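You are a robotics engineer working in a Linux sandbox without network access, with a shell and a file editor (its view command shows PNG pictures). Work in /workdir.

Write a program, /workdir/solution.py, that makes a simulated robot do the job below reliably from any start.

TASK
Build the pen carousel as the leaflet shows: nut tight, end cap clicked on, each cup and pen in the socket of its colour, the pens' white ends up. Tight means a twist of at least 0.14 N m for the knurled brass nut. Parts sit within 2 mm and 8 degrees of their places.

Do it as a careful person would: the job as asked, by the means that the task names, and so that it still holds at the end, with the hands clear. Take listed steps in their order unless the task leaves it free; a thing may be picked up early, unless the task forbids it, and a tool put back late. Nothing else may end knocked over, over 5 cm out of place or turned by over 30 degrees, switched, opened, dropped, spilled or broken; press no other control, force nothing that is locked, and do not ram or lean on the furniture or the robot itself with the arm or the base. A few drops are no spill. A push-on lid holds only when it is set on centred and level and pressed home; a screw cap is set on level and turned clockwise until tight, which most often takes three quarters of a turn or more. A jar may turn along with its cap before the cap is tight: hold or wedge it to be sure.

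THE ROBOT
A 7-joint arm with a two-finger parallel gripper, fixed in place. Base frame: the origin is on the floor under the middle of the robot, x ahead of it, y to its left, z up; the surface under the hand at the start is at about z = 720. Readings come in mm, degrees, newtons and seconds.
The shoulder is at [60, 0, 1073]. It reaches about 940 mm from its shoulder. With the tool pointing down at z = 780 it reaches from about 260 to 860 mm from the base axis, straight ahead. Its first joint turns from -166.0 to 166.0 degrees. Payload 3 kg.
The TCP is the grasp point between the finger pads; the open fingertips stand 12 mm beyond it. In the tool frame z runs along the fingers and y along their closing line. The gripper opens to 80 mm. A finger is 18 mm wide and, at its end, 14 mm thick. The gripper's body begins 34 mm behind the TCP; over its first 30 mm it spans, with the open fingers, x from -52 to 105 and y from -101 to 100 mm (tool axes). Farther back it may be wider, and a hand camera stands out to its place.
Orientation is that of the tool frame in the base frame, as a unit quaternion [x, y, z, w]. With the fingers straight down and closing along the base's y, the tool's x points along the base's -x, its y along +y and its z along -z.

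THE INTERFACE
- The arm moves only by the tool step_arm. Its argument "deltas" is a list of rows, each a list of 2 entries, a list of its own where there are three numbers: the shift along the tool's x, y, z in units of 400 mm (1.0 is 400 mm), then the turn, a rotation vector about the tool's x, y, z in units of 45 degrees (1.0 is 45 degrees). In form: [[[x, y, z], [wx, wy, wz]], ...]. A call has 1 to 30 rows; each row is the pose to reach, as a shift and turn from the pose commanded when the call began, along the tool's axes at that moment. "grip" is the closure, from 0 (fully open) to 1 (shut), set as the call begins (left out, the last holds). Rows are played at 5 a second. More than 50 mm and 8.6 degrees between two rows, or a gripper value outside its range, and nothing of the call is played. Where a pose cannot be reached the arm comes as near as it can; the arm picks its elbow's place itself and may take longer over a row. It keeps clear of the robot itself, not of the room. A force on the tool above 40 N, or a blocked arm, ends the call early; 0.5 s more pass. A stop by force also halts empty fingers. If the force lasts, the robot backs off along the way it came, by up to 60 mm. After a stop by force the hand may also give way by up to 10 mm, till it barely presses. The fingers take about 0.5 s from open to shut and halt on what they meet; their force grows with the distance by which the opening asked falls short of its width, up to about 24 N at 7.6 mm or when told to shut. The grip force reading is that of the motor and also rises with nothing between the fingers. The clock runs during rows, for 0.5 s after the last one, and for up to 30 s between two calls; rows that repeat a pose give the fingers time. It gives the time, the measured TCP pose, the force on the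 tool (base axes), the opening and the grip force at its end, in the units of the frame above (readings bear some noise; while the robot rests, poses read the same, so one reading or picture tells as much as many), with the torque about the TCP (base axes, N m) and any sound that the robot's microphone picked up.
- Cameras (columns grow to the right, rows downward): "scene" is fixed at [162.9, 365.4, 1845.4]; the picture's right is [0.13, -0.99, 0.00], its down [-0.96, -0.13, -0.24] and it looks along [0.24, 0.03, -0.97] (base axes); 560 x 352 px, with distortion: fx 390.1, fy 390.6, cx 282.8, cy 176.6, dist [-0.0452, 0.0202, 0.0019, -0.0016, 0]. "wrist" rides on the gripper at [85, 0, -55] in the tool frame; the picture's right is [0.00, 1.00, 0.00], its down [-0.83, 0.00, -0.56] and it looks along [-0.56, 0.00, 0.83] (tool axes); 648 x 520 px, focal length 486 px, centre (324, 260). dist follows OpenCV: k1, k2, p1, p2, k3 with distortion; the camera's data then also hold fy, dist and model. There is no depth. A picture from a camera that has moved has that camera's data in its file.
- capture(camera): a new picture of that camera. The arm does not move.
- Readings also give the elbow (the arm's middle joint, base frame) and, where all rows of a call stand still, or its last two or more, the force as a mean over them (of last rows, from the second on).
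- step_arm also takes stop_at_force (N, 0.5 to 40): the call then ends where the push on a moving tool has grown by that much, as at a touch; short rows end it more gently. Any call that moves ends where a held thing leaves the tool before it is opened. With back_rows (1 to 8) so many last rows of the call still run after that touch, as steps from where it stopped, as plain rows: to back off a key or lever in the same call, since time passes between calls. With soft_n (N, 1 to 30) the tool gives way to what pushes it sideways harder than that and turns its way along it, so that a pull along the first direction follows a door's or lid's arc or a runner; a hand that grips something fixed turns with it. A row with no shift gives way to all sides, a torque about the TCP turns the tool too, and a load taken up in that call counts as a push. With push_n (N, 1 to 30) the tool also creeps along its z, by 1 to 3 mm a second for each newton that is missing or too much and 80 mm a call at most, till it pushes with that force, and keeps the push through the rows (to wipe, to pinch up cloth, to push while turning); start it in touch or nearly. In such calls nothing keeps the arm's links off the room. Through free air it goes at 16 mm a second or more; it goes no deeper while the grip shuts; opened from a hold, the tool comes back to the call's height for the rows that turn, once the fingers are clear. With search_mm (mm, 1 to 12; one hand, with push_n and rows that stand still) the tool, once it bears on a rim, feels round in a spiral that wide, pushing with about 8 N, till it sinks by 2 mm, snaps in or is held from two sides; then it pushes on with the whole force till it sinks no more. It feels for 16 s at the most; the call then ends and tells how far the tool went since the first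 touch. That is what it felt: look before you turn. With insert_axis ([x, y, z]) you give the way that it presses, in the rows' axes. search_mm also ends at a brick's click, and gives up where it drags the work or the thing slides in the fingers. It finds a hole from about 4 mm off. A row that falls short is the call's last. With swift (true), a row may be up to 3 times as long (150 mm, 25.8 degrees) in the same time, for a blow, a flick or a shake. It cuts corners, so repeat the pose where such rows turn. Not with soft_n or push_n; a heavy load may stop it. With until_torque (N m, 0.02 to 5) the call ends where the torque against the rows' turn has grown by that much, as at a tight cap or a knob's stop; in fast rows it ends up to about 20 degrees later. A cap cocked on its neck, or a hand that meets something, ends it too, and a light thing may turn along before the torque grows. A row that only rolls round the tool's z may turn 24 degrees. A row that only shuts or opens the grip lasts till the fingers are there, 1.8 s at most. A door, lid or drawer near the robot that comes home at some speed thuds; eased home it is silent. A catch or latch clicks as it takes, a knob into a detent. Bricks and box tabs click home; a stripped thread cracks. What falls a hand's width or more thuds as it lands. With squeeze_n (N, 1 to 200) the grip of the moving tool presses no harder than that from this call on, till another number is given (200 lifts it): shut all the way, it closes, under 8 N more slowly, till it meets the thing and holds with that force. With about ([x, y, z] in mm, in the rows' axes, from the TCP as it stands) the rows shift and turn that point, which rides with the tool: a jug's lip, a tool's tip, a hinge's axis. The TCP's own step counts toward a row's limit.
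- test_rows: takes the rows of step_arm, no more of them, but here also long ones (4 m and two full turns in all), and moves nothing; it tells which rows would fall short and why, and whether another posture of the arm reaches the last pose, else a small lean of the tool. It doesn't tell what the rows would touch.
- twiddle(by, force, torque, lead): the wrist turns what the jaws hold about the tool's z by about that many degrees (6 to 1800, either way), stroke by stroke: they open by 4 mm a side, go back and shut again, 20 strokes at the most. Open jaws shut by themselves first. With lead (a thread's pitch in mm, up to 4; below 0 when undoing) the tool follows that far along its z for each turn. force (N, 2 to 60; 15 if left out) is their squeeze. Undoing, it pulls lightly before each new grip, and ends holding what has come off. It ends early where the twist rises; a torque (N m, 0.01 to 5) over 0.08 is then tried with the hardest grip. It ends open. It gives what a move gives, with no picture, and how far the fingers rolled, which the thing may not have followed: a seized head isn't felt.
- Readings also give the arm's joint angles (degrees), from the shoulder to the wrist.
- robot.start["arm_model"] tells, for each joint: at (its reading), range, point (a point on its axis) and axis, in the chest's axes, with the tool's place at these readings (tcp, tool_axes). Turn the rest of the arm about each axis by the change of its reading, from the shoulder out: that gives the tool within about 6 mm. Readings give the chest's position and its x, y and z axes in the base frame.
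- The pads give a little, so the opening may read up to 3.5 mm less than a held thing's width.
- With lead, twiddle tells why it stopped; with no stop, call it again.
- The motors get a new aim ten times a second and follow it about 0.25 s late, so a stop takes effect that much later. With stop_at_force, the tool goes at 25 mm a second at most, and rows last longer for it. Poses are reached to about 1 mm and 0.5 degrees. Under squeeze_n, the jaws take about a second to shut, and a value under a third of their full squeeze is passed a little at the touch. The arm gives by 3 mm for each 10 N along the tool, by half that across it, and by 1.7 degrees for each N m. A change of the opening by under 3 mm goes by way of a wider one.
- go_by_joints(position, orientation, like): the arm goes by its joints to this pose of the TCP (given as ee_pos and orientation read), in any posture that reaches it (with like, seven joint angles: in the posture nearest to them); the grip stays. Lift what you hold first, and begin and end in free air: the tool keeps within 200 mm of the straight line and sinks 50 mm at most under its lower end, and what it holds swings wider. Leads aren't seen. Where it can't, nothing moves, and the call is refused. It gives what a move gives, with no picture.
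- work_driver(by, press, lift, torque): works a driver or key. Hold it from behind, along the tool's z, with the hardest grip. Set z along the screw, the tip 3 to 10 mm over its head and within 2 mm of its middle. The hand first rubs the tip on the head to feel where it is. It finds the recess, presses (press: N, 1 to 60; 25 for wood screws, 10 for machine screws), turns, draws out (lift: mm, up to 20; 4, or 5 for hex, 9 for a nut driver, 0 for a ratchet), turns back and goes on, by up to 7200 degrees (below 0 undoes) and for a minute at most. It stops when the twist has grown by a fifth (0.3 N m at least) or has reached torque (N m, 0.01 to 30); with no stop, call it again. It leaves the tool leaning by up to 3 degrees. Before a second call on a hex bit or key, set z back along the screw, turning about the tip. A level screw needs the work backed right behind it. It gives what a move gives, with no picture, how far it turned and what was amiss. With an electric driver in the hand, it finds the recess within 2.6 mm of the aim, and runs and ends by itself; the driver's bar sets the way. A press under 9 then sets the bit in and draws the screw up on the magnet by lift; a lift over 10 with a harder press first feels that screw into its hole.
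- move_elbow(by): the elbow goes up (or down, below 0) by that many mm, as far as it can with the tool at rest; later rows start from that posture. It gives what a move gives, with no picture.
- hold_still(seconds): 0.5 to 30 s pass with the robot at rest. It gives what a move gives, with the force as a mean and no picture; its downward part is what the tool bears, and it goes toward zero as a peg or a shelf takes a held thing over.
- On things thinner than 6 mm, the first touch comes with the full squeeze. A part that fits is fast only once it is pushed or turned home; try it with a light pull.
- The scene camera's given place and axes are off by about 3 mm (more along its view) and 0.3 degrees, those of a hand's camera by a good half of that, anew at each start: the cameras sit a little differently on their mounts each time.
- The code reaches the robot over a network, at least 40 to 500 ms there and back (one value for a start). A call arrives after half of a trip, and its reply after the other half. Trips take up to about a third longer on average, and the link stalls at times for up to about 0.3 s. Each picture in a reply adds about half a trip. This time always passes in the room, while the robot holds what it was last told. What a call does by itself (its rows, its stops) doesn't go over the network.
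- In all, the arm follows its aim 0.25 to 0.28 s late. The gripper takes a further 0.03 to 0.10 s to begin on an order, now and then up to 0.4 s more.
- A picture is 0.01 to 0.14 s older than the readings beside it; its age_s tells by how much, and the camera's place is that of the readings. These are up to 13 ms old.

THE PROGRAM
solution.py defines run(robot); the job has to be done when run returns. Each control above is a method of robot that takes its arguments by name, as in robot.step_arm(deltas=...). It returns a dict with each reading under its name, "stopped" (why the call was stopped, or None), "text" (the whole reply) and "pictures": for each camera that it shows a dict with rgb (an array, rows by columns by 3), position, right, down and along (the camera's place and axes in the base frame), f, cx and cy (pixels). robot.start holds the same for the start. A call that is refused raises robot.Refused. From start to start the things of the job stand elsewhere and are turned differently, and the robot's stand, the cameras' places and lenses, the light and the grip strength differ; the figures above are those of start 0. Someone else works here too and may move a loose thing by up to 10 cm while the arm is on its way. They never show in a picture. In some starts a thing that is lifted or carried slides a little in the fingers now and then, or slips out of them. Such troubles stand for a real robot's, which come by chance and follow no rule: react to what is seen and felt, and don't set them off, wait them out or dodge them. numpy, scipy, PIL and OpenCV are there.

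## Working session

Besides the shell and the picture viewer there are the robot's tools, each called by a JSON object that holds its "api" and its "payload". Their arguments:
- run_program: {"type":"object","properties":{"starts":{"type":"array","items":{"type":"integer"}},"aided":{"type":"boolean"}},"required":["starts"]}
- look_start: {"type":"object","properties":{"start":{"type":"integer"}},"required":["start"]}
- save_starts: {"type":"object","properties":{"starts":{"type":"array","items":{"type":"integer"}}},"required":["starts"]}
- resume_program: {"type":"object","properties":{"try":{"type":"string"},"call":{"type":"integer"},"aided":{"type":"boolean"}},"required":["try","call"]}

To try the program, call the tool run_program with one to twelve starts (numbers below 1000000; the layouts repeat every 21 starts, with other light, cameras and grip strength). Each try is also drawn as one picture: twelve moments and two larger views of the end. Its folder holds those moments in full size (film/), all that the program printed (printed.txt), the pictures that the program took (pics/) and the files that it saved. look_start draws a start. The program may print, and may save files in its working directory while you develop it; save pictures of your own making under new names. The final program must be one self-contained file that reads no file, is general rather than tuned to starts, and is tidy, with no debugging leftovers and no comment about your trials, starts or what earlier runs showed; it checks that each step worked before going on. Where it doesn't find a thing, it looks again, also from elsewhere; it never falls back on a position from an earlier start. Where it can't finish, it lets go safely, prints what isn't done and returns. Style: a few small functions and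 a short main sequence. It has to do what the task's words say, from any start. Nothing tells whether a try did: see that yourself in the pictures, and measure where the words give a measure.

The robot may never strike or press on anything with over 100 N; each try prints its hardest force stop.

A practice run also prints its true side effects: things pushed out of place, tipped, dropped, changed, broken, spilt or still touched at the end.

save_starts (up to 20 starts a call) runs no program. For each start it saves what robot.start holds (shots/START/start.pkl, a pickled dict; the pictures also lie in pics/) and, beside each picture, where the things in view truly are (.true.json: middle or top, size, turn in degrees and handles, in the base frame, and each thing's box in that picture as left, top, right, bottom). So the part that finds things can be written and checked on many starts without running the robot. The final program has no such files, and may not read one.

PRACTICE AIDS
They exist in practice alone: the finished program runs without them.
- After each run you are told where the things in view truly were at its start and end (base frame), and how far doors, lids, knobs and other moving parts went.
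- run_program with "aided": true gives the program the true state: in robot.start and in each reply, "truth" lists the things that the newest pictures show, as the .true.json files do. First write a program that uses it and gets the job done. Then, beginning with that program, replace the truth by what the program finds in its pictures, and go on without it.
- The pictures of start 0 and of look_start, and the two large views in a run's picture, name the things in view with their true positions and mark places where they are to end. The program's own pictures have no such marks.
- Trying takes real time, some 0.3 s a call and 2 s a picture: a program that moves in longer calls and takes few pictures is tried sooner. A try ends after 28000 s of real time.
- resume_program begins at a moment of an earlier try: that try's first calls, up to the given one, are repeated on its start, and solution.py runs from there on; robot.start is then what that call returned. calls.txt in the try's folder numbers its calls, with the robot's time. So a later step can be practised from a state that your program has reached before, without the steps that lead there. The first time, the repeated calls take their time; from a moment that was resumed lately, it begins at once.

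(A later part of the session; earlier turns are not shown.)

```bash
cd /workdir && cat src/c_arm.py src/d_bench.py
```

```text
# ---------------------------------------------------------------- the hand among the things

FINGERS_DOWN = pose(turn=180 * Y)
FINGERTIP = 12.3        # beyond the TCP
PALM = 34.0             # behind the TCP
FLANGE = 210.0          # behind the TCP, level with the wrist
WRIST_OFFSET = 88.0
UPPER_ARM, FOREARM, FOREARM_RADIUS, FOREARM_KINK = 326.6, 392.8, 53.0, 12.1
LEAST_BEND = -24.0
STRETCHES = (195.0, 711.0)      # from the shoulder to the wrist
ROLLS = (-100.0, 205.0)
HAND = np.vstack([box_points(box, 7.0) for box in (
    ((-23, -103, -75), (23, 103, -PALM)), ((-27, -103, -115), (27, 103, -75)),      # body
    ((-53, -17, -80), (-27, 17, -42)),                                              # box on its side
    ((76, -14, -82), (108, 14, -48)), ((27, -6, -98), (55, 6, -78)), ((55, -6, -88), (76, 6, -68)),  # camera
    ((-36, -91, -150), (36, -30, -110)))]                                           # cuff
    + [45 * heading(angle) - z * Z for angle in range(0, 360, 10) for z in range(106, 200, 10)])


def tool_pose(position, yaw, tilt=0.0):
    """Fingers down. Yaw 0 has the camera on the -x side; a positive tilt lifts the camera's side."""
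    return pose(position, yaw * Z) @ pose(turn=tilt * Y) @ FINGERS_DOWN


def azimuth(position):
    return angle_of(position - SHOULDER)


def roll_of(tool):
    """The wrist's turn: 0 with the camera toward the robot."""
    return wrap(angle_of(tool[:, 1]) - 90 - azimuth(tool[:3, 3]) - 45) + 45


def wrist_of(tool):
    axis = tool[:3, 2]
    flange = tool[:3, 3] - FLANGE * axis
    inward = SHOULDER - flange - axis * ((SHOULDER - flange) @ axis)
    return flange + WRIST_OFFSET * inward / np.linalg.norm(inward)


def forearm_of(tool):
    """The middles of the balls that make up the wrist and the forearm, which bulges to the left."""
    wrist, flange = wrist_of(tool), tool[:3, 3] - FLANGE * tool[:3, 2]
    left = np.cross(tool[:3, 2], wrist - flange) / WRIST_OFFSET
    spine = [wrist + share * (SHOULDER - wrist) for share in np.linspace(0, 0.3, 10)]
    return np.array([p + side * left for p in spine for side in range(-20, 111, 26)] + [(wrist + flange) / 2, flange])


def stretch(tool):
    return np.linalg.norm(wrist_of(tool) - SHOULDER)


def wrist_bend(tool):
    """By how much the fingers point further down and inward than the forearm does."""
    line, length = wrist_of(tool) - SHOULDER, stretch(tool)
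    cosine = (FOREARM ** 2 + length ** 2 - UPPER_ARM ** 2) / (2 * FOREARM * length)
    forearm = lean_of(line) + np.degrees(np.arccos(min(cosine, 1))) + FOREARM_KINK
    return np.degrees(np.arctan2(tool[:3, 2] @ heading(angle_of(line)), tool[2, 2])) % 360 - forearm


def path(start, end):
    """Poses from start to end, a row apart and eased at both ends, that turn the wrist the way its range allows."""
    ends = []
    for tool in (start, end):
        yaw = azimuth(tool[:3, 3]) + roll_of(tool)
        lean = Rotation.from_matrix((pose(turn=-yaw * Z) @ tool @ FINGERS_DOWN)[:3, :3]).as_rotvec(degrees=True)
        ends.append(np.r_[tool[:3, 3], yaw, lean])
    change = ends[1] - ends[0]
    row = np.arange(int(max(np.linalg.norm(change[:3]) / 40, np.linalg.norm(change[3:]) / 8) + 2.7))
    pace = np.minimum(1, np.minimum((row + 1) / 2, (len(row) - row - 0.5) / 2.5))
    least = min(350, *(np.hypot(*(e[:2] - SHOULDER[:2])) for e in ends))
    poses = []
    for state in ends[0] + np.outer(pace.cumsum() / pace.sum(), change):
        out = state[:2] - SHOULDER[:2]
        state[:2] += out * max(0, least / np.hypot(*out) - 1)
        poses.append(pose(state[:3], state[3] * Z) @ pose(turn=state[4:]) @ FINGERS_DOWN)
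    return poses


class Obstacles:
    """Upright cylinders, and convex solids given as a frame and the planes that bound them in it."""

    def __init__(self, columns, solids):
        self.columns, self.solids = np.array(columns).reshape(-1, 5), solids

    def gap(self, points):
        """The least distance of the points from anything, if they come straight down to their places."""
        low, high = points.min(0) - 90, points.max(0) + 90
        x, y, radius, _, top = self.columns.T
        near = (x + radius > low[0]) & (x - radius < high[0]) & (y + radius > low[1]) & (y - radius < high[1])
        x, y, radius, _, top = self.columns[near & (top > low[2])].T
        beside = np.hypot(points[:, :1] - x, points[:, 1:2] - y) - radius
        gaps = [np.hypot(np.maximum(beside, 0), np.maximum(points[:, 2:] - top, 0)).min(initial=90)]
        for frame, planes in self.solids:
            local = apply(np.linalg.inv(frame), points)
            gaps.append((local @ planes[:, :3].T - planes[:, 3]).max(1).min())
        return min(gaps)

    def room(self, points):
        """The same, with the table counted in."""
        return min(self.gap(points), points[:, 2].min() - TABLE)

    def clearance(self, tool, opening):
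        """The least gap that the hand, its fingers and the forearm leave."""
        hand = apply(tool, HAND)
        fingers = apply(tool, np.vstack([box_points(box, 6.0) for box in finger_boxes(opening)]))
        if fingers[:, 2].min() < TABLE + 1:
            return 0.0
        return min(self.room(hand), self.gap(fingers), self.room(forearm_of(tool)) - FOREARM_RADIUS)


def ranked(tools, obstacles, opening, lift=0.0, roll=0.0):
    """The tool poses in reach, best first, each with its clearance. They must also be in reach when lifted."""
    scored = []
    for tool in tools:
        near, *_, far = sorted(stretch(raised(tool, by)) for by in (0, lift / 2, lift))
        tilt = lean_of(-tool[:3, 2])
        if (STRETCHES[0] < near and far < STRETCHES[1] and ROLLS[0] < roll_of(tool) < ROLLS[1]
                and tilt < 55 and wrist_bend(tool) > LEAST_BEND):
            clearance = obstacles.clearance(tool, opening)
            cost = (-4 * min(clearance, 4) - min(clearance, 12) + 0.3 * tilt + 0.2 * max(0, far - 680, 220 - near)
                    + 0.01 * abs(roll_of(tool) - roll) + 0.05 * max(0, abs(roll_of(tool) - 45) - 120)
                    + 30 * max(0, -0.27 - tool[2, 0]))      # a low camera gets in the way at the carousel
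            scored.append((cost, clearance, tool))
    return [(clearance, tool) for _, clearance, tool in sorted(scored, key=lambda entry: entry[0])]


# ---------------------------------------------------------------- the arm

class Trouble(Exception):
    """A step didn't go as it should."""


def turn_between(a, b):
    return Rotation.from_matrix(a[:3, :3].T @ b[:3, :3]).as_rotvec(degrees=True)


def alike(a, b):
    return np.linalg.norm(a[:3, 3] - b[:3, 3]) < 15 and np.linalg.norm(turn_between(a, b)) < 14


class Arm:
    """Moves the tool. Rows count from the commanded pose, the aim, which the readings only scatter round."""

    def __init__(self, robot):
        self.robot = robot
        self.bias, self.pairs = np.zeros(3), []
        self.clicked = False    # whether the last sound of a catch was that of its taking
        self.read(robot.start)
        self.optics = Optics(np.linalg.inv(camera_pose(robot.start["pictures"]["wrist"])) @ self.tool)

    @property
    def position(self):
        return self.tool[:3, 3]

    def read(self, reply, aim=None):
        """Takes in a reply. Without an aim, or far from it, the measured pose becomes the aim."""
        self.tool = pose(reply["ee_pos"] - self.bias, Rotation.from_quat(reply["orientation"]).as_rotvec(degrees=True))
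        self.opening, self.elbow = reply["gripper_width"], np.array(reply["elbow"])
        self.aim = self.tool
        if aim is not None:
            error = self.position - aim[:3, 3]
            if np.linalg.norm(error) < 5 and np.linalg.norm(turn_between(aim, self.tool)) < 1:
                self.aim = pose(0.2 * np.clip(error, -1, 1)) @ aim
        for sound in re.findall(r"\b(snap|click|pop)", str(reply.get("heard"))):
            self.clicked = sound != "pop"
        if "left the tool" in str(reply.get("stopped")):
            raise Trouble("it slipped out of the fingers")
        return reply

    def rows(self, poses):
        rows, last = [], np.zeros(3)
        for p in poses:
            turn = turn_between(self.aim, p)
            if np.linalg.norm(turn - last) > 180:
                turn -= 360 * turn / np.linalg.norm(turn)
            rows.append([(apply(np.linalg.inv(self.aim), p[:3, 3]) / 400).tolist(), (turn / 45).tolist()])
            last = turn
        return rows

    def step(self, poses, **options):
        reply, aim = self.robot.step_arm(deltas=self.rows(poses), **options), poses[-1]
        if "leant on" in reply["text"] and aim[2, 3] < self.aim[2, 3]:
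            self.read(reply)
            self.rise_to(self.aim[2, 3] + 30)
            raise Trouble("the arm touched something")
        if "out of reach" in reply["text"] and np.linalg.norm(reply["ee_pos"] - self.bias - aim[:3, 3]) > 4:
            self.read(reply)
            raise Trouble("it is out of the arm's reach")
        if "on the row's line" in str(reply["stopped"]):
            way = aim[:3, 3] - self.aim[:3, 3]
            aim = pose(way * (way @ (reply["ee_pos"] - self.bias - aim[:3, 3])) / (way @ way + 1e-9)) @ aim
        elif reply["stopped"] or "push_n" in options:
            aim = None
        return self.read(reply, aim)

    def reaches(self, poses):
        picked = poses[::-1][::len(poses) // 30 + 1][::-1]
        return not self.robot.test_rows(deltas=self.rows(picked)).get("would fall short")

    def follow(self, poses, opening=None):
        """Moves through free air."""
        options = {} if opening is None else {"grip": float(np.clip(1 - opening / 80, 0, 1))}
        for first in range(0, len(poses), 21):
            reply = self.step(poses[first:first + 21], **options)
            if reply["stopped"]:
                raise Trouble(f"the arm was stopped: {reply['stopped']}")

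    def move(self, tool, opening=None):
        self.follow(path(self.aim, tool), opening)

    def lift_elbow(self):
        """Brings an elbow that has wandered sideways back over the arm."""
        if abs((self.elbow - SHOULDER) @ heading(azimuth(wrist_of(self.tool)) + 90)) > 30:
            self.read(self.robot.move_elbow(by=150), self.aim)

    def rise_to(self, height):
        if height > self.aim[2, 3] + 0.5:
            self.move(raised(self.aim, height - self.aim[2, 3]))

    def feel(self, position, step, force):
        """Goes straight to a position in short rows. True if it got there without the push growing by that force."""
        way = position - self.aim[:3, 3]
        shares = np.linspace(0, 1, int(np.linalg.norm(way) / step) + 2)[1:]
        poses = [pose(way * share) @ self.aim for share in shares]
        return not any(self.step(poses[first:first + 30], stop_at_force=force)["stopped"]
                       for first in range(0, len(poses), 30))

    def push(self, force, rows=2, **options):
        """Presses straight down."""
        return self.step([self.aim] * rows, push_n=force, insert_axis=(-self.aim[2, :3]).tolist(), **options)

    def grip(self, opening):
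        self.follow([self.aim], opening)

    def look(self):
        view = View(self.robot.capture(camera="wrist")["pictures"]["wrist"], self.opening, self.optics)
        self.pairs.append((view.nominal, self.position + self.bias))
        return view

    def learn_bias(self):
        """Tells the constant error of the position readings from the camera's offset, by the pictures so far."""
        terms = np.vstack([np.c_[camera[:3, :3], np.eye(3)] for camera, _ in self.pairs] + [0.3 * np.eye(3, 6, 3)])
        gaps = np.concatenate([reading - camera[:3, 3] for camera, reading in self.pairs] + [np.zeros(3)])
        self.optics.to_tool[:3, 3], bias = np.linalg.lstsq(terms, gaps, rcond=None)[0].reshape(2, 3)
        self.tool, self.aim = (pose(self.bias - bias) @ tool for tool in (self.tool, self.aim))
        self.bias = bias


# ---------------------------------------------------------------- the bench: where things are

ON_TABLE = (3, 3, 0, 0, 0, 0)           # spreads of a thing that stays level
TURNING = (3, 3, 0, 0, 0, 3)
IN_FINGERS = (2, 0.5, 2, 0.7, 2, 3)     # along and about the tool's axes
SLIDES = (np.arange(-8, 8.1), 0, np.arange(-4, 14), 0, np.arange(-15, 15.1, 1.5), 0)
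ROLLING = (np.arange(-12, 12.1, 1.5),) * 2 + (0, 0, 0, np.arange(-10, 10.1, 2))
ON_MOUNT = (3, 3, 3, 0.3, 0.3, 0.3)
GOOD = 0.45                             # agreement of a part's edges with pictures that show it
SURE = 0.55                             # score of a sighting that can be trusted
ARCS = ((520, 12), (630, 20), (400, 0))  # for looking over the table: radius, and the camera's pitch outward


def is_sure(part, score):
    return score > SURE * (0.6 if part.kind == "turntable" else 1)


class Bench:
    """What is known about the things on the table, and the ways of finding it out."""

    def __init__(self, arm):
        self.arm = arm
        self.parts = [Part(kind, colour) for kind in SHAPES for colour in (COLOURS if kind in ("cup", "pen") else [""])]
        self.foot, self.turntable, self.ring = self.of_kind("foot", "turntable", "ring")
        self.foot.fitted = True
        self.held, self.in_tool, self.span, self.failed_grips = None, None, 0.0, []
        self.solids, self.holes, self.clutter, self.edges = {}, [], [], np.array([(0, 0, -np.inf)])

    def of_kind(self, *kinds):
        return [part for kind in kinds for part in self.parts if part.kind == kind]

    def others(self, *parts):
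        return [part for part in self.parts if part not in parts and part.pose is not None]

    def columns(self, *without):
        return [column for part in self.others(self.held, *without) for column in part.columns() + part.sockets()]

    def obstacles(self, *without):
        return Obstacles(self.columns(*without), list(self.solids.values()))

    # ------------------------------------------------------------ looking

    def look(self):
        view = self.arm.look()
        if self.held:
            self.held.pose = view.tool @ self.in_tool
        return view

    def travel(self, tool, opening=None):
        """Goes to a pose over the top of everything."""
        arm, obstacles = self.arm, self.obstacles()
        load = np.zeros((1, 3))
        if self.held:
            radius, height = self.held.shape.radius + 20, self.held.shape.height
            load = apply(self.in_tool, box_points(((-radius, -radius, 0), (radius, radius, height)), 12))
        for height in np.arange(max(arm.aim[2, 3], tool[2, 3]), 1200, 10):
            up, over = (raised(t, height - t[2, 3]) for t in (arm.aim, tool))
            if all(obstacles.clearance(t, 80) > 20 and obstacles.room(apply(t, load)) > 12
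                   for t in [up] + path(up, over)):
                break
        arm.rise_to(up[2, 3])
        arm.move(over, opening)
        arm.lift_elbow()
        if over[2, 3] > tool[2, 3] + 0.5:
            arm.move(tool)

    def sweep(self, radius, pitch, azimuths):
        """Pictures from high over the table, on an arc round the robot."""
< truncated lines 320-334 >
...ose pictures of a place from four sides, with the hand kept over a height."""
        angle, views, obstacles = azimuth(place), [], self.obstacles()
        spot = SHOULDER + heading(angle) * np.clip(np.hypot(*(place - SHOULDER)[:2]), 330, 740)
        for roll, height in ((-90, 112), (0, 47), (90, 112), (180, 47)):
            tool = tool_pose((*spot[:2], max(top, TABLE + 68) + height), angle + roll)
            while obstacles.clearance(tool, 80) < 20:
                tool = raised(tool, 10)
            self.travel(tool)
            views.append(self.look())
        return views

    # ------------------------------------------------------------ the first survey

    def survey(self):
        """Finds all the parts, the pens' block and the leaflet."""
        views = self.sweep(480, 8, np.arange(-35, 106, 28))
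        self.arm.optics.balance(views)
        middle = 35 if self.identify(views, [self.foot]) else azimuth(self.foot.place)
        views += self.sweep(630, 20, middle + np.arange(-55, 56, 22))
        missing = self.identify(views, self.parts)
        for radius, pitch, offset in ((400, 0, 0), (560, 10, 10), (650, 14, -10)):
            if missing:
                views += self.sweep(radius, pitch, middle + offset + np.arange(-72, 73, 18))
                missing = self.identify(views, missing)
        if missing:
            raise Trouble("can't find: " + ", ".join(part.name for part in missing))
        self.map_leaflet(views)
        self.map_block([pen.place for pen in self.of_kind("pen")])
        self.map_table(views)
        self.calibrate(views)
        self.arm.learn_bias()
        for part in self.others(self.turntable):
            refine(views, [part], part.pose, ON_TABLE, self.others(part), (3, 2))
        self.map_block([pen.place for pen in self.of_kind("pen")])

    def identify(self, views, parts):
        """Stands the parts where the views agree best; returns those that weren't seen clearly."""
        for part in parts:
            part.pose = None
        for kind in SHAPES:
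            group = [part for part in parts if part.kind == kind]
            seen = [view.everywhere(group) for view in views if group]
            for part in group:
                found = np.array([s for one in seen for s in one[part] if self.is_free(part, s[1:])] + [(0, 0, 0)])
                together = np.linalg.norm(found[:, None, 1:] - found[:, 1:], axis=2) < 7
                found = found[together[(together @ found[:, 0] ** 3).argmax()]]
                if is_sure(part, found[:, 0].max()):
                    self.stand(views, part, np.average(found[:, 1:], 0, found[:, 0] ** 3))
        pens = [part for part in parts if part.kind == "pen"]
        if pens and (any(pen.pose is None for pen in pens) or not self.sort_pens(views, pens)):
            for pen in pens:
                pen.pose = None
        return [part for part in parts if part.pose is None]

    def stand(self, views, part, xy):
        """Stands a part at a place, turned as the pictures show it."""
        part.pose = pose((*xy, part.rest))
        if part.shape.flat:
            orient(views, part, self.others(part) if part is self.ring else ())
        if part is self.turntable:
            refine(views, [part], part.pose, TURNING)

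    def sort_pens(self, views, pens):
        """Pens are found by their white ends; this gives each place the pen of the colour seen there."""
        hues = np.array([[pen_hue(views, pen, self.others(pen))] for pen in pens])
        errors = abs(wrap(hues - [PEN_HUES[pen.colour] for pen in pens]))
        places, owners = linear_sum_assignment(errors ** 2)
        for owner, place in zip(owners, [pen.pose for pen in pens]):
            pens[owner].pose = place
        return errors[places, owners].max() < 25

    def inland(self, points):
        """How far the points are from the table's edges; 0 for those off it or behind the leaflet."""
        points = np.atleast_2d(points)[:, :2]
        distance = -(points @ self.edges[:, :2].T + self.edges[:, 2]).max(1)
        if "leaflet" in self.solids:
            frame = self.solids["leaflet"][0]
            behind, along = ((points - frame[:2, 3]) @ frame[:2, :2]).T
            distance[(behind > 0) & (abs(along) < LEAFLET_WIDTH / 2)] = 0
        return np.maximum(distance, 0)

    def is_free(self, part, xy):
        """Whether the part could be standing there: on the table, and not inside another one."""
        return self.inland(xy)[0] > 0 and all(
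            np.linalg.norm(other.place[:2] - xy) > other.shape.radius + part.shape.radius - 20 * other.fitted
            for other in self.others(part, self.held) if not (part.fitted and other.fitted))

    def map_table(self, views):
        """Finds the table's edges, and the places taken up by things that aren't part of the job."""
        self.edges, covered = find_table(views, self.foot.place)
        known = self.obstacles()
        self.clutter = [(x, y, 5, TABLE, TABLE + 1) for x, y in covered[self.inland(covered) > 30]
                        if known.gap(np.array([(x, y, TABLE)])) > 30]

    def map_leaflet(self, views):
        score, frame = find_leaflet(views, self.foot.place)
        if score > 0.8:
            lean, half = np.radians(23), LEAFLET_WIDTH / 2 + 6
            self.solids["leaflet"] = frame, np.array([(-np.cos(lean), 0, np.sin(lean), 4), (1, 0, 0, 220),
                                                      (0, 1, 0, half), (0, -1, 0, half), (0, 0, 1, 272)])

    def map_block(self, holes):
        """Places the block round the holes in which the pens stand."""
        self.holes = np.array(holes)
        centre, size, angle = cv2.minAreaRect(self.holes[:, :2].astype(np.float32))
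        a, b = np.array(size) / 2 + 25
        self.solids["block"] = pose((*centre, TABLE), angle * Z), np.array(
            [(1, 0, 0, a), (-1, 0, 0, a), (0, 1, 0, b), (0, -1, 0, b), (0, 0, 1, BLOCK_HEIGHT)])

    def calibrate(self, far_views):
        """Learns how the camera sits, from pictures of the turntable taken with the wrist turned all round."""
        turntable, optics = self.turntable, self.arm.optics
        others = self.others(turntable)
        refine(far_views, [turntable], turntable.pose, TURNING, others, mount_spread=ON_MOUNT)
        first = optics.mount
        for _ in range(3):
            views = self.look_round(turntable.place, turntable.top)
            refine(views + far_views, [turntable], turntable.pose, TURNING, others, (8, 5, 3, 2, 1.5), ON_MOUNT)
            if min(agreement([view], [turntable], others) for view in views) > 0.7:
                return
            optics.mount = first
            far_views = self.search(turntable)
        raise Trouble("can't calibrate the camera")

    # ------------------------------------------------------------ finding a part again

    def revise(self, views, parts):
        """Finds a standing part anew, or several that have moved together. True if they show."""
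        poses, before = [part.pose for part in parts], np.array([part.place for part in parts])
        if not self.identify(views, parts):
            after = np.array([part.place for part in parts])
            motion = motion_between(before, after)
            if abs(apply(motion, before) - after).max() < 5:
                if parts[0].kind == "pen":
                    self.map_block(apply(motion, self.holes))
                return True
        for part, first in zip(parts, poses):
            part.pose = first
        return False

    def revise_moved(self, views, lost):
        """Looks for the waiting parts that these pictures should show and don't. True if the lost one shows."""
        waiting = [part for part in self.others(self.held) if part.standing and not part.fitted]
        moved = [part for part in waiting if part is not lost
                 and sum(view.shows(part.middle[None], self.columns(part))[0] for view in views) > 1
                 and agreement(views, [part], self.others(part)) < 0.15]
        pens, found = [part for part in waiting if part.kind == "pen"], False
        for part in moved + [lost]:
            found = self.revise(views, pens) if part in pens else part.kind != "pen" and self.revise(views, [part])
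        return found

    def search(self, part):
        """Looks all over the table for a part that isn't where it was, or has fallen."""
        last, near, views = part.pose, part.middle, []
        for reach, (radius, pitch) in zip((200, 350, 500), ARCS):
            views += self.sweep(radius, pitch, azimuth(near) + np.linspace(-0.15, 0.15, int(reach / 50)) * reach)
            if self.revise_moved(views, part) and (part.fitted or self.examine(part)):
                return views
            part.pose = last
            for score, part.pose in [] if part.fitted else self.guesses(views, part, reach)[:2]:
                if score > 0.25 and self.examine(part):
                    return views
            part.pose = last
        raise Trouble(f"can't find the {part.name}")

    def hints(self, views, part, place, reach):
        """Clouds of points near a place where the part's middle may be."""
        found, shape = [], part.shape
        if part.kind not in ("cup", "pen"):
            found += [spot[None] for spot in perches(views, part, place, min(reach, 200)) if self.inland(spot)[0]][:3]
        if shape.skin:
            columns = self.columns(part)
            if part.kind == "sleeve":
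                columns += [(x, y, 35, TABLE, TABLE + BLOCK_HEIGHT) for x, y, _ in self.holes]
            highest = 2 * shape.radius if shape.skin == "grey" else np.inf      # much in the background is grey

            def allowed(points):
                return points[:, 2] - TABLE < np.minimum(self.inland(points) / 0.7, highest)

            found += [cloud for cloud in clouds(views, part.tint(shape.skin), place, reach, columns, allowed)
                      if len(cloud) > 15 and np.ptp(cloud[:, :2], axis=0).max() < 4 * shape.radius + shape.height][:3]
        return found

    def guesses(self, views, part, reach):
        """Poses that a part may have come to near its last one, each with its agreement, the best first."""
        place, others = part.middle, self.others(part)
        fits = [(settle(views, part, others) + 0.03, part.pose)]
        if fits[0][0] < 0.8:
            fits += [fit_to_cloud(views, part, cloud, others) for cloud in self.hints(views, part, place, reach)]
        return sorted(fits, key=lambda fit: -fit[0])

    def is_supported(self, part):
        surface = [circle(radius)[0] + z * Z for radius, *ends in part.shape.body for z in np.linspace(*ends, 9)]
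        return self.obstacles(part).room(apply(part.pose, np.vstack(surface))) < 12

    def examine(self, part):
        """Looks closely at where a part should be and measures it, however it lies. False if it isn't there."""
        last = part.pose
        for score, part.pose in self.guesses(self.look_round(part.middle, part.top), part, 100):
            if score > GOOD + 0.05 and self.is_supported(part):
                return True
        part.pose = last
        return False

    # ------------------------------------------------------------ measuring at close range

    def measure(self, part, view):
        """Brings a loose part's place up to date. False if the picture doesn't show it there."""
        others, before = self.others(part), part.pose
        if part.standing:
            refine([view], [part], pose(part.middle), TURNING if part.shape.flat else ON_TABLE, others)
            score = agreement([view], [part], others)
        else:
            score = track(view, part, pose(part.middle), TURNING, ROLLING, others)
        if score <= GOOD:
            part.pose = before
        return score > GOOD

    def locate(self, part, view):
        """The same for a part that may have been moved some way."""
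        if not view.shows(part.middle[None])[0]:
            return True
        if part.kind == "pen" and part.standing:
            hue = pen_hue([view], part, self.others(part))
            return abs(wrap(hue - PEN_HUES[part.colour])) < 30 and self.measure(part, view)
        if part.standing and part is not self.turntable:
            found = [s for s in sightings(view, [part], part.place, 125)[part] if self.is_free(part, s[1:])]
            if found and is_sure(part, found[0][0]):
                self.stand([view], part, found[0][1:])
        return self.measure(part, view)

    @property
    def base(self):
        """The fitted part by which the carousel is measured."""
        return self.turntable if self.turntable.fitted else self.foot

    def fitted_poses(self):
        return {part: part.pose for part in self.parts if part.fitted}

    def carry_along(self, before):
        """Moves the fitted parts from these poses in the way that the base has moved."""
        motion = self.base.pose @ np.linalg.inv(before[self.base])
        for part, first in before.items():
            part.pose = motion @ first

    def measure_carousel(self, views):
        """Brings the place of the foot and the turn of the turntable up to date. False if they don't show there."""
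        base, before = self.base, self.fitted_poses()
        body = [base] if base is self.turntable else list(before)
        others = self.others(*body)
        if sum(len(visible_outline(body, view, others)[0]) for view in views) < 20:
            return True
        if base is self.turntable and agreement(views, body, others) < GOOD:
            base.pose = base.pose @ pose(turn=socket_turn(views, base, [self.held] * bool(self.held)) * Z)
            self.carry_along(before)
        if base is self.turntable and agreement(views, body, others) < 0.75:
            scan(views, body, base.pose, (0, 0, 0, 0, 0, np.arange(-8, 8.1, 0.5)), others)
            self.carry_along(before)
        refine(views, body, base.pose, TURNING if base is self.turntable else ON_TABLE, others)
        seen = agreement(views, body, others) > GOOD
        if not seen:
            base.pose = before[base]
        self.carry_along(before)
        return seen

    def find_carousel(self):
        """Makes sure where the carousel is."""
        self.travel(tool_pose((*self.base.place[:2], TABLE + 330), azimuth(self.base.place) + 45))
        if not self.measure_carousel([self.look()]):
            before = self.fitted_poses()
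            self.search(self.base)
            self.carry_along(before)

    def measure_held(self, view):
        """Brings the held part's place in the fingers up to date. False if it doesn't show there."""
        part, tool = self.held, view.tool
        part.pose, spread = tool @ self.in_tool, IN_FINGERS[:5] + (IN_FINGERS[5] * part.shape.flat,)
        seen = track(view, part, tool, spread, SLIDES, self.others(part)) > GOOD
        if seen:
            self.in_tool = np.linalg.inv(tool) @ part.pose
        return seen
```

```bash
cd /workdir && cat src/e_job.py src/z_dev.py
```

```text
# ---------------------------------------------------------------- handling the parts

SPINDLE_TOP = TABLE + SHAPES["foot"].height
TILTS = (0, -5, 5, -9, 9, -12, 12, -15, 15, -20, 20, 27, 35)


def grip_at(point, floor, yaw, tilt):
    """The tool pose that grips at a point, or as little over it as keeps the fingertips off a floor."""
    lean = np.radians(abs(tilt))
    return tool_pose((*point[:2], max(point[2], floor + 1.6 + FINGERTIP * np.cos(lean) + 10 * np.sin(lean))), yaw, tilt)


def lowest_tip(tool):
    return min(apply(tool, box_points(box))[:, 2].min() for box in finger_boxes(40))


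def off_table(tool):
    """The tool pose, raised if need be so that the fingertips stay off the table."""
    return raised(tool, max(0, TABLE + 1.2 - lowest_tip(tool)))


def top_grips(part, tilts, higher):
    """Grips over the top of a part that is more or less upright."""
    shape, yaws = part.shape, np.arange(30, 390, 60 if part.kind == "turntable" else 7.5)
    tools = [part.pose @ grip_at(shape.hold * Z, shape.ledge, yaw, tilt) for tilt in tilts for yaw in yaws]
    return [raised(tool, higher) for tool in tools if abs(tool[2, 1]) < 0.21]


def lying_grip(part, along, turn, tilt, higher=0.0):
    point = part.place + along * part.axis + higher * Z
    return grip_at(point, max(TABLE, point[2] - part.shape.radius), angle_of(part.axis) + turn, tilt)


def righting_grips(part):
    """Grips from which a fallen part can be brought upright, with the least slant between it and the hand first."""
    tools = []
    for slant in (0, 10, 20, 30, 40, 43, 46):
        along = min(part.shape.hold, part.shape.height - 2) or part.shape.height / 2
        if part.kind == "pen":
            along = 124 if slant < 35 else 100      # so that the camera sees its tip
        if -20 <= lean_of(part.axis) - slant <= 51:
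            tools.append(lying_grip(part, along, 0, lean_of(part.axis) - slant))
    return tools


def shifting_grips(part):
    """Grips by which a fallen part can be laid on its side elsewhere."""
    if lean_of(part.axis) > 160:
        return [lying_grip(part, 1, turn, -40) for turn in range(0, 360, 10)]
    shares = (0.5, 0.35, 0.65, 0.2, 0.8, 0.08, 0.92) if part.shape.height > 20 else (0.4,)
    tools = [lying_grip(part, share * part.shape.height, turn, tilt)
             for share in shares for turn in (0, 180) for tilt in (0, -15, 15, -30, 30, 45)]
    return [tool for tool in tools if -0.6 < -tool[:3, 2] @ part.axis < 0.65]


def end_grips(part):
    """Grips by the two ends, for a cup or the sleeve on its side."""
    if part.kind not in ("cup", "sleeve") or abs(part.axis[2]) > 0.2:
        return []
    return [lying_grip(part, part.shape.height / 2, turn, tilt, part.shape.radius / 2)
            for turn in (90, -90) for tilt in (0, -15, 15, 30)]


def as_gripped(part, tool):
    """A part's pose in the tool's frame once the pads have centred it and set it square to themselves."""
    in_tool = np.linalg.inv(tool) @ part.pose
    by_ends = abs(in_tool[1, 2]) > 0.7
    square = in_tool[:3, 2] * ((0, 1, 0) if by_ends else (1, 0, 1))
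    in_tool = pose(turn=np.degrees(np.cross(in_tool[:3, 2], square / np.linalg.norm(square)))) @ in_tool
    in_tool[1, 3] -= apply(in_tool, part.shape.height / 2 * Z)[1]
    if by_ends or part.shape.flat:
        return in_tool
    return in_tool @ pose(turn=(angle_of(in_tool[1, :3]) - 90) * Z)


class Handler(Bench):
    """Picks parts up, sets them down and puts them into their places."""

    def grips(self, part, obstacles):
        """Ways to grip a part where it is, best first, each with its clearance."""
        opening = part.shape.width + 12
        if lean_of(part.axis) < 25 or part.shape.flat:
            past_pens = part.kind == "cup" and any(pen.fitted for pen in self.of_kind("pen"))
            for higher in (0, 3):
                choices = ranked(top_grips(part, (-30,) if past_pens else TILTS, higher), obstacles, opening, 160, 20)
                if choices and choices[0][0] > 3:
                    break
            return choices
        righting = [choice for tool in righting_grips(part) for choice in ranked([tool], obstacles, opening, 160)]
        return ([choice for choice in righting if choice[0] > 5]
                + ranked(shifting_grips(part), obstacles, opening, 160, 45)
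                + ranked(end_grips(part), obstacles, part.shape.height + 12, 160, 45))

    def in_the_way(self, part):
        """The parts that must go before the hand has room to grip this one; none if that wouldn't help."""
        def helps(going):
            return any(clearance > 3 for clearance, _ in self.grips(part, self.obstacles(part, *going)))

        going = sorted((other for other in self.others(part) if other.colour or not other.fitted),
                       key=lambda other: np.linalg.norm((other.middle - part.middle)[:2]))[:6]
        if helps([]) or not helps(going):
            return []
        for other in going[::-1]:
            fewer = [one for one in going if one is not other]
            going = fewer if helps(fewer) else going
        return going

    def first_in_reach(self, choices, lift):
        """The first of the ranked tool poses that the arm can come down to, or None."""
        refused = []
        for clearance, tool in choices:
            if clearance > 1.5 and not any(alike(tool, other) for other in refused):
                above = raised(tool, lift)
                if self.arm.reaches(path(self.arm.aim, above) + path(above, tool)):
                    return tool
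                refused.append(tool)
        return None

    def pick(self, part):
        """Looks for the part and grips it."""
        arm, lift = self.arm, 70 if part.kind == "pen" and part.upright else 145
        for _ in range(4):
            expected = part.pose
            choices = self.grips(part, self.obstacles(part))
            choices.sort(key=lambda choice: sum(alike(choice[1], failed) for failed in self.failed_grips))
            tool = self.first_in_reach(choices, lift)
            if tool is None:
                raise Trouble("no room for the hand to grip it")
            self.travel(raised(tool, lift), 80)
            if not self.locate(part, self.look()):
                raise Trouble("it isn't where it was")
            if np.linalg.norm(part.place - expected[:3, 3]) < 5:
                self.failed_grips.append(tool)
                near = max(part.top + FINGERTIP + 14 - tool[2, 3], 15)
                arm.move(raised(follow_part(tool, expected, part), near), part.span(tool) + 12)
                if not self.measure(part, self.look()):
                    raise Trouble("it isn't where it was")
                self.take(part, follow_part(tool, expected, part))
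                self.failed_grips.pop()
                return
        raise Trouble("it keeps moving")

    def take(self, part, tool):
        """Goes down round the part and shuts the fingers on it."""
        arm, position = self.arm, tool[:3, 3]
        arm.move(raised(tool, arm.aim[2, 3] - position[2] - 6))
        if not arm.feel(position + 3 * Z, 3, 8):
            raise Trouble("something is in the fingers' way")
        arm.feel(position, 1, 5)
        arm.grip(0)
        self.held, self.in_tool = part, as_gripped(part, arm.tool)
        self.span = part.span(tool)
        self.check_hold()

    def holds(self):
        return self.held and abs(self.arm.opening - self.span) < 4.5

    def check_hold(self):
        if not self.holds():
            raise Trouble("it isn't between the fingers")

    def let_go(self):
        part, self.held = self.held, None
        part.pose = self.arm.tool @ self.in_tool
        self.arm.grip(self.span + 10)

    def enter(self, home, rise, lowest):
        """Lowers the held part into an opening, feeling for it if need be. True if it went as deep as it should.

        With the TCP at home the part is seated, and so much higher it meets the opening.
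        """
        arm, inside = self.arm, home[2] + rise - 3
        arm.feel(home + (rise + 3) * Z, 1, 7)
        if not arm.feel(home + max(rise - 7, 0) * Z, 0.7, 7) and arm.position[2] > inside:
            arm.push(8, search_mm=3)
            home = np.r_[arm.position[:2], home[2]]
        if arm.position[2] > inside:
            return False
        if arm.position[2] > lowest + 8:
            arm.feel(np.r_[home[:2], lowest + 5], 3, 9)
        if arm.position[2] > lowest + 2.5 or rise > 10:
            arm.feel(np.r_[home[:2], lowest], 0.8, 5)
        return arm.position[2] < lowest + 6

    # ------------------------------------------------------------ setting down

    def free_spots(self):
        """Places on the table in easy reach, the nearest first."""
        spots = np.array([SHOULDER + out * heading(angle) for out in range(380, 701, 25) for angle in range(-60, 130, 3)])
        spots = spots[self.inland(spots) > 65, :2]
        return sorted(spots, key=lambda spot: np.linalg.norm(spot - self.arm.position[:2]))

    def has_room(self, model, room):
        """Whether a part could rest so with this much room to the table's edge, the carousel and everything else."""
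        radius, height = 0.8 * model.shape.radius, model.shape.height
        points = apply(model.pose, box_points(((-radius, -radius, 0), (radius, radius, height)), 20))
        points[:, 2] = TABLE
        columns = self.columns() + self.clutter + [(*self.foot.place[:2], 155, TABLE, TABLE + 1)]
        return min(Obstacles(columns, list(self.solids.values())).gap(points), self.inland(points).min()) > room

    def standing_rests(self):
        """Groups of poses in which the held part can stand, those with plenty of room first."""
        for room in (55, 25):
            spots = (spot for spot in self.free_spots() if self.has_room(Part(self.held.kind, pose=pose((*spot, TABLE))), room))
            for spot in itertools.islice(spots, 40):
                yield [pose((*spot, TABLE), turn * Z) for turn in range(0, 360, 15)]

    def lying_rests(self):
        """Groups of poses in which the held part can lie so that it can be brought upright from there."""
        model, obstacles = Part(self.held.kind), self.obstacles()
        for spot in (spot for spot in self.free_spots() if np.linalg.norm(spot - self.held.middle[:2]) > 30):
            for roll in (90, 60, 120, 30, 150, 0, -30, -60, 180):
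                model.lay((*spot, TABLE + model.shape.radius), heading(azimuth(np.r_[spot, 0]) + roll))
                if self.has_room(model, 35) and any(
                        gap > 5 for gap, _ in ranked(righting_grips(model), obstacles, model.shape.width + 12, 160)):
                    yield [model.pose, model.pose @ pose(turn=180 * Z)]

    def put_down(self):
        """Leaves the held part on a free spot: upright if the grip allows, or else on its side."""
        part, arm, obstacles = self.held, self.arm, self.obstacles()
        arm.rise_to(min(arm.aim[2, 3] + 20, TABLE + 80))
        self.measure_held(self.look())
        for rests in itertools.chain(self.standing_rests(), self.lying_rests()):
            tools = [rest @ np.linalg.inv(self.in_tool) for rest in rests]
            choices = ranked([off_table(tool) for tool in tools], obstacles, self.span + 10, 160, roll_of(arm.aim))
            tool = self.first_in_reach([choice for choice in choices if choice[0] > 2.5], 160)
            if tool is not None and self.lower_to(tool):
                self.let_go()
                part.pose = min(rests, key=lambda rest: np.linalg.norm(rest - part.pose))
                return arm.rise_to(max(TABLE + 175, part.top + 50))
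        raise Trouble("no free spot to put it down")

    def lower_to(self, tool):
        self.travel(raised(tool, 20))
        self.arm.feel(tool[:3, 3] + 3 * Z, 2, 4)
        self.arm.feel(tool[:3, 3] - 2 * Z, 0.6, 3)
        return self.arm.position[2] < tool[2, 3] + 6

    # ------------------------------------------------------------ putting in place

    def goal(self, part):
        """The pose in which the part is to end."""
        frame = raised(self.base.pose, TABLE + part.shape.seat - self.base.place[2])
        if part.colour:
            return frame @ pose(turn=60 * COLOURS.index(part.colour) * Z) @ pose((70 if part.kind == "cup" else 33) * X)
        return frame

    def tool_for(self, turn, height=0.0):
        """The tool pose that has the held part upright at a height over its place, turned by an angle."""
        return self.goal(self.held) @ pose(height * Z, turn * Z) @ np.linalg.inv(self.in_tool)

    def best_way(self, clear):
        """The turn of the held part that leaves the hand most room, and how far over its seat the hand must stop."""
        part, turns = self.held, np.arange(0, 360, 60 if self.held is self.ring else 7.5)
        obstacles = self.obstacles(*([] if part.colour else self.fitted_poses()))
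        seated = self.tool_for(0)
        on_spindle = max(0, SPINDLE_TOP - PALM + 3.5 - seated[2, 3], TABLE + part.shape.seat - lowest_tip(seated))
        for short in {"pen": (0, 10, 20), "cup": (0,)}.get(part.kind, (on_spindle,)):
            tools = [self.tool_for(turn, short) for turn in turns]
            choices = ranked(tools, obstacles, self.span + 10, clear - short, roll_of(self.arm.aim))
            if part.kind == "cup":
                choices.sort(key=lambda choice: choice[0] < 3 or not self.sees_socket(choice[1]))
            tool = self.first_in_reach(choices, clear - short)
            if tool is not None:
                return next(turn for turn, option in zip(turns, tools) if option is tool), short
        raise Trouble("no room for the hand to fit it")

    def sees_socket(self, tool):
        """Whether the camera is on the outer side of the cup, where the ring doesn't block its view."""
        return tool[:2, 0] @ (tool[:2, 3] - self.base.place[:2]) > 0

    def line_up(self):
        """Measures the held part and the carousel. Returns where the TCP must be for the part to be in its place."""
        part, view = self.held, self.look()
        self.check_hold()
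        if not self.measure_held(view):
            raise Trouble("can't see it in the fingers")
        if not self.measure_carousel([view]):
            raise Trouble("can't see the carousel")
        return view.tool[:3, 3] + self.goal(part)[:3, 3] - part.place

    def insert(self):
        """Carries the held part to its place and lowers it as far as it goes."""
        part, arm = self.held, self.arm
        rise = part.shape.mouth - part.shape.seat
        clear = max(fitted.top for fitted in self.fitted_poses()) + 15 - TABLE - part.shape.seat
        turn, short = self.best_way(clear)
        self.travel(self.tool_for(turn, clear))
        self.line_up()
        if np.linalg.norm(turn_between(arm.tool, self.tool_for(turn))) > 3:
            turn, short = self.best_way(clear)
        if np.linalg.norm(self.tool_for(turn, clear)[:3, 3] - arm.position) > 2.5:
            self.travel(self.tool_for(turn, clear))
        for _ in range(5):
            arm.move(self.tool_for(turn, rise + 6))
            home = self.line_up()
            if np.linalg.norm(turn_between(arm.tool, self.tool_for(turn))) < 1.2:
                if self.enter(home, rise, home[2] + short + {"nut": 6.5, "cap": 1.5}.get(part.kind, -1.5)):
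                    return
                arm.rise_to(home[2] + rise + 6)
        raise Trouble("it won't go into its place")


def follow_part(tool, expected, part):
    """A tool pose that was chosen for a part's expected pose, moved to suit the measured one."""
    if part.upright and part.kind != "turntable":
        return pose(part.place - expected[:3, 3]) @ tool
    return part.pose @ np.linalg.inv(expected) @ tool


# ---------------------------------------------------------------- the job

class Job(Handler):
    def in_order(self):
        return self.of_kind("bearing", "turntable", "sleeve", "ring", "collar", "nut", "cap", "cup", "pen")

    def make_room(self):
        """Sets aside the parts that the growing carousel would put out of the hand's reach."""
        x, y, _ = self.foot.place
        order = self.in_order()
        for index, part in enumerate(order):
            distance = np.hypot(*(part.place - self.foot.place)[:2])
            if part.kind in ("bearing", "turntable", "pen") or distance > 230:
                continue
            stack = [(99, 38), (45, 93), (15, 138)] + [(93, 73)] * (part.kind == "cup")
            columns = self.columns(*order[:index + 1]) + [(x, y, r, TABLE, TABLE + top) for r, top in stack]
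            choices = self.grips(part, Obstacles(columns, list(self.solids.values())))
            if distance < 104 + part.shape.radius or not choices or choices[0][0] < 4:
                self.attempt(self.set_aside, part)

    def set_aside(self, part):
        if not self.held:
            self.pick(part)
        self.put_down()

    def pick_upright(self, part):
        """Picks the part up. A fallen one is set down and gripped anew till it can be fitted as it is held."""
        for _ in range(4):
            for other in self.in_the_way(part):
                other.fitted = False
                self.attempt(self.set_aside, other)
            self.pick(part)
            if lean_of(-self.in_tool[:3, 2]) < {"pen": 15, "cup": 36, "sleeve": 36}.get(part.kind, 47):
                return
            self.put_down()
        raise Trouble("can't get it upright")

    def fit(self, part):
        """Takes a part to its place, makes it fast and checks it."""
        if not part.fitted:
            if not self.held:
                self.pick_upright(part)
            self.insert()
            if part.kind == "cap":
                self.press_home()
            self.let_go()
            self.mark_fitted(part)
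        if part.kind == "nut":
            self.tighten(part)
        if part.kind == "cap" and not self.arm.clicked:
            self.press_top(part)
        self.arm.rise_to(max(TABLE + 185, self.arm.position[2] + 60))
        self.check(part, [self.look()])

    def mark_fitted(self, part):
        goal = self.goal(part)
        part.pose, part.fitted = goal @ pose(turn=(angle_of(part.pose[:, 0]) - angle_of(goal[:, 0])) * Z), True

    def over_spindle(self, height, opening):
        """Brings the fingers round or over the spindle's top."""
        tool = tool_pose((*self.base.place[:2], height), azimuth(self.base.place) + 45)
        self.arm.rise_to(height + 25)
        self.travel(raised(tool, 25), opening)
        return tool

    def tighten(self, nut):
        arm = self.arm
        arm.move(self.over_spindle(TABLE + nut.shape.seat + 9 + FINGERTIP, nut.shape.width + 10))
        for _ in range(6):
            if "rose to the torque" in arm.read(arm.robot.twiddle(by=1800, force=15, torque=0.18, lead=1.25))["text"]:
                return
        raise Trouble("it doesn't get tight")

    def press_home(self):
        """Presses down harder and harder till the cap clicks, then eases off."""
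        for force in (6, 10, 13, 16, 20):
            if not self.arm.clicked:
                self.arm.push(force, 8)
        self.arm.push(2, 8)

    def press_top(self, cap):
        """Presses the cap on with the tips of the shut fingers."""
        tool = self.over_spindle(cap.top + FINGERTIP, 0)
        self.arm.feel(tool[:3, 3] - 2 * Z, 1, 3)
        self.press_home()
        if not self.arm.clicked:
            cap.fitted = False
            raise Trouble("it doesn't click on")

    def is_seated(self, part):
        goal = self.goal(part)
        return np.linalg.norm(part.place - goal[:3, 3]) < 2.5 and lean_of(part.axis) < 6

    def check(self, part, views):
        """Makes sure that a part that has been fitted is in its place."""
        self.measure_carousel(views)
        others = self.others(part)
        spread = ANYHOW if len(views) > 1 else (0.5, 0.5, 3, 0.5, 0.5, 3 * part.shape.flat)
        refine(views, [part], part.pose, spread, others)
        seated = agreement(views, [part], others) > GOOD and self.is_seated(part)
        if part.kind == "pen":
            seated = seated and white_end_shows(views, part)
        if not seated:
            self.mark_fitted(part)
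            seated = self.examine(part) and self.is_seated(part)
        if seated or part.kind == "nut":
            self.mark_fitted(part)
        else:
            part.fitted = False
        if not seated:
            raise Trouble("it doesn't sit in its place")

    def recover(self, part):
        """Frees the hand after trouble and finds out how things stand."""
        if self.held and not self.holds():
            self.let_go()
        if self.held and (part.kind != "pen" or lean_of(-self.in_tool[:3, 2]) > 15):
            self.put_down()
        if not self.held and not part.fitted:
            self.search(part)
            if self.is_seated(part):
                self.mark_fitted(part)
        self.find_carousel()

    def attempt(self, step, part, tries=8):
        """Runs a step for a part, and again after trouble. True if it worked in the end."""
        for count in range(tries):
            try:
                if count:
                    self.recover(part)
                step(part)
                return True
            except (Trouble, self.arm.robot.Refused) as trouble:
                print(f"{part.name}: {trouble}")
        self.free_hand()
        return False

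    def free_hand(self):
        """Leaves what the hand holds on the table or, failing that, where it is."""
        try:
            if self.holds():
                self.put_down()
        except (Trouble, self.arm.robot.Refused) as trouble:
            print(f"{self.held.name if self.held else 'hand'}: {trouble}")
        if self.held:
            self.arm.feel(np.r_[self.arm.position[:2], TABLE + FINGERTIP], 5, 5)
            self.let_go()
        self.arm.rise_to(TABLE + 300)

    def inspect(self):
        """Looks the carousel over from all round, and fits again what is amiss."""
        views = self.look_round(self.base.place, max(part.top for part in self.fitted_poses()))
        for part in self.of_kind("cap", "cup", "pen"):
            try:
                if part.fitted:
                    self.check(part, views)
            except Trouble as trouble:
                print(f"{part.name}: {trouble}")
            if not part.fitted or (part.kind == "cap" and not self.arm.clicked):
                part.fitted = self.attempt(self.fit, part)
                views = self.look_round(self.base.place, max(part.top for part in self.fitted_poses()))

    def build(self):
        """Fits the parts in order. Without a part of the stack on the spindle, the rest can't follow."""
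        for part in self.in_order():
            if not self.attempt(self.fit, part):
                part.fitted = False
                if part.kind not in ("cap", "cup", "pen"):
                    raise Trouble(f"the {part.name} isn't fitted")


def run(robot):
    job = Job(Arm(robot))
    try:
        job.survey()
        job.make_room()
        job.build()
        job.inspect()
        job.arm.rise_to(TABLE + 300)
    except (Trouble, robot.Refused) as trouble:
        print("Stopped:", trouble)
    left = [part.name for part in job.in_order() if not part.fitted]
    print("Not fitted: " + ", ".join(left) if left else "The carousel is built.")


# ---- development logging
import pickle, time, traceback, functools
np.set_printoptions(suppress=True)
class Spy:
    def __init__(s, robot): s.r = robot; s.start = robot.start; s.Refused = robot.Refused; s.n = 0; s.depth = 0; s.clock = 0; s.f = open('log.txt', 'w'); s.calls = []
    def say(s, t): s.f.write(f"{s.n:4d} {' ' * s.depth}{t}\n"); s.f.flush()
    def __getattr__(s, name):
        def call(**kw):
            assert s.n < 1700 and time.process_time() < 1200, 'dev cap'
            r = getattr(s.r, name)(**kw); s.n += 1
            s.calls.append((name, kw, {k: v for k, v in r.items() if k not in ('pictures', 'truth')}))
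            if name == 'capture':
                s.say('PIC')
                for o in r.get('truth') or []:
                    w = o['name'].split(); TRUTH[(w[0] + ' ' if w[-1] in ('cup', 'pen') else '') + w[-1]] = o
            elif name == 'test_rows': s.say('test ' + str(r.get('would fall short'))[:150])
            else:
                s.clock = r['clock']
                known = ('clock', 'ee_pos', 'orientation', 'ft_force', 'ft_torque', 'gripper_width', 'gripper_force', 'joint angles', 'elbow', 'chest position', 'chest axes', 'stops so far', "joints allow a turn about the tool's z of", 'truth', 'mean force')
                extra = '|'.join(l for l in r['text'].split('\n') if l.split(':')[0] not in known).replace("the force on the tool changed by as much as was asked; the commanded pose now lies on the row's line, as far along as the tool got", 'touch')[:300]
                s.say(f". {name[:4]}{len(kw.get('deltas', []))} { {k: np.round(v, 2).tolist() for k, v in kw.items() if k != 'deltas'} or ''} {r['ee_pos']} F{r['ft_force']} w{r['gripper_width']} j{r['joint angles'][2]:.0f} {extra}")
            return r
        return call
SPY = None
TRUTH = {}
def brief(v):
    if isinstance(v, Part): return v.name + (str(v.place.round(1)) + '%.1f/%.1f' % (angle_of(v.pose[:, 0]), lean_of(v.axis)) if v.pose is not None else '')
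    if isinstance(v, np.ndarray) and v.shape == (4, 4): return f"{v[:3, 3].round(1)}roll{roll_of(v):.0f}tilt{np.degrees(np.arcsin(v[2, 0])):.1f}"
    if isinstance(v, (list, tuple)): return '[' + ','.join(brief(x) for x in v[:3]) + ']'
    if isinstance(v, (float, np.floating)): return '%.2f' % v
    return str(v) if isinstance(v, (int, bool, str, np.bool_)) or v is None else ''
def traced(f, enter=False):
    @functools.wraps(f)
    def g(*a, **k):
        if enter: SPY.say(f"> {f.__name__} {' '.join(brief(x) for x in a)} t={SPY.clock:.0f}")
        SPY.depth += 1
        try: r = f(*a, **k)
        except Exception as e:
            SPY.say(f"! {f.__name__} {e!r}"); raise
        finally: SPY.depth -= 1
        more = ''
        if f.__name__ == 'measure_held': m = a[0].in_tool; more = f"in_tool {m[:3, 3].round(2)} axis {np.degrees(m[:2, 2]).round(1)}"
        if f.__name__ == 'measure_carousel': more = brief(a[0].base)
        if f.__name__ in ('examine', 'search') and a[1].name in TRUTH: o = TRUTH[a[1].name]; more = f"middle {a[1].middle.round(1)} axis {a[1].axis.round(2)} TRUE {o['centre']} yaw {o['yaw']} tilt {o['tilt']}"
        if f.__name__ == 'survey': more = f"{a[0].arm.optics.mount.round(2)} bias {a[0].arm.bias.round(2)} cam {np.linalg.inv(a[0].arm.optics.to_tool)[:3, 3].round(2)}"
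        if f.__name__ == 'first_in_reach': more = 'clear ' + str([round(float(c), 1) for c, t in a[1] if t is r or r is None][:3])
        SPY.say(f"< {f.__name__} {' '.join(brief(x) for x in a if isinstance(x, Part) )} = {brief(r)} {more} {AG or ''}"); AG.clear()
        return r
    return g
def state(job): return dict(holes=np.array(job.holes).tolist(), parts={p.name: (None if p.pose is None else p.pose.round(5).tolist(), p.fitted) for p in job.parts}, solids={k: [x.round(5).tolist() for x in v] for k, v in job.solids.items()}, gains=job.arm.optics.gains.tolist(), to_tool=job.arm.optics.to_tool.tolist(), mount=job.arm.optics.mount.tolist(), bias=job.arm.bias.tolist(), held=job.held and job.held.name, in_tool=None if job.in_tool is None else job.in_tool.tolist())
STATES = {}
_look = Bench.look
def look(job):
    v = _look(job); STATES[SPY.n] = dict(state(job), truth=dict(TRUTH), tool=job.arm.tool.tolist(), opening=job.arm.opening); return v
Bench.look = look
_agreement = agreement
AG = []
def agreement(*a):
    r = _agreement(*a); AG.append(round(float(r), 2)); return r
for _c in (Bench, Handler, Job):
    for _n in 'identify calibrate locate measure measure_carousel measure_held first_in_reach take best_way sort_pens enter check revise_moved lower_to'.split():
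        if _n in _c.__dict__: setattr(_c, _n, traced(_c.__dict__[_n]))
    for _n in 'survey search pick insert tighten press_home press_top fit set_aside put_down make_room inspect examine recover find_carousel free_hand'.split():
        if _n in _c.__dict__: setattr(_c, _n, traced(_c.__dict__[_n], True))
_run = run
def run(robot):
    global SPY
    SPY = Spy(robot)
    try: (globals().get('dev_run') or _run)(SPY)
    except Exception: print(traceback.format_exc()[-900:])
    print('calls', SPY.n, 'clock', SPY.clock, 'cpu', round(time.process_time()))
    pickle.dump((SPY.calls, STATES), open('calls.pkl', 'wb'))
```

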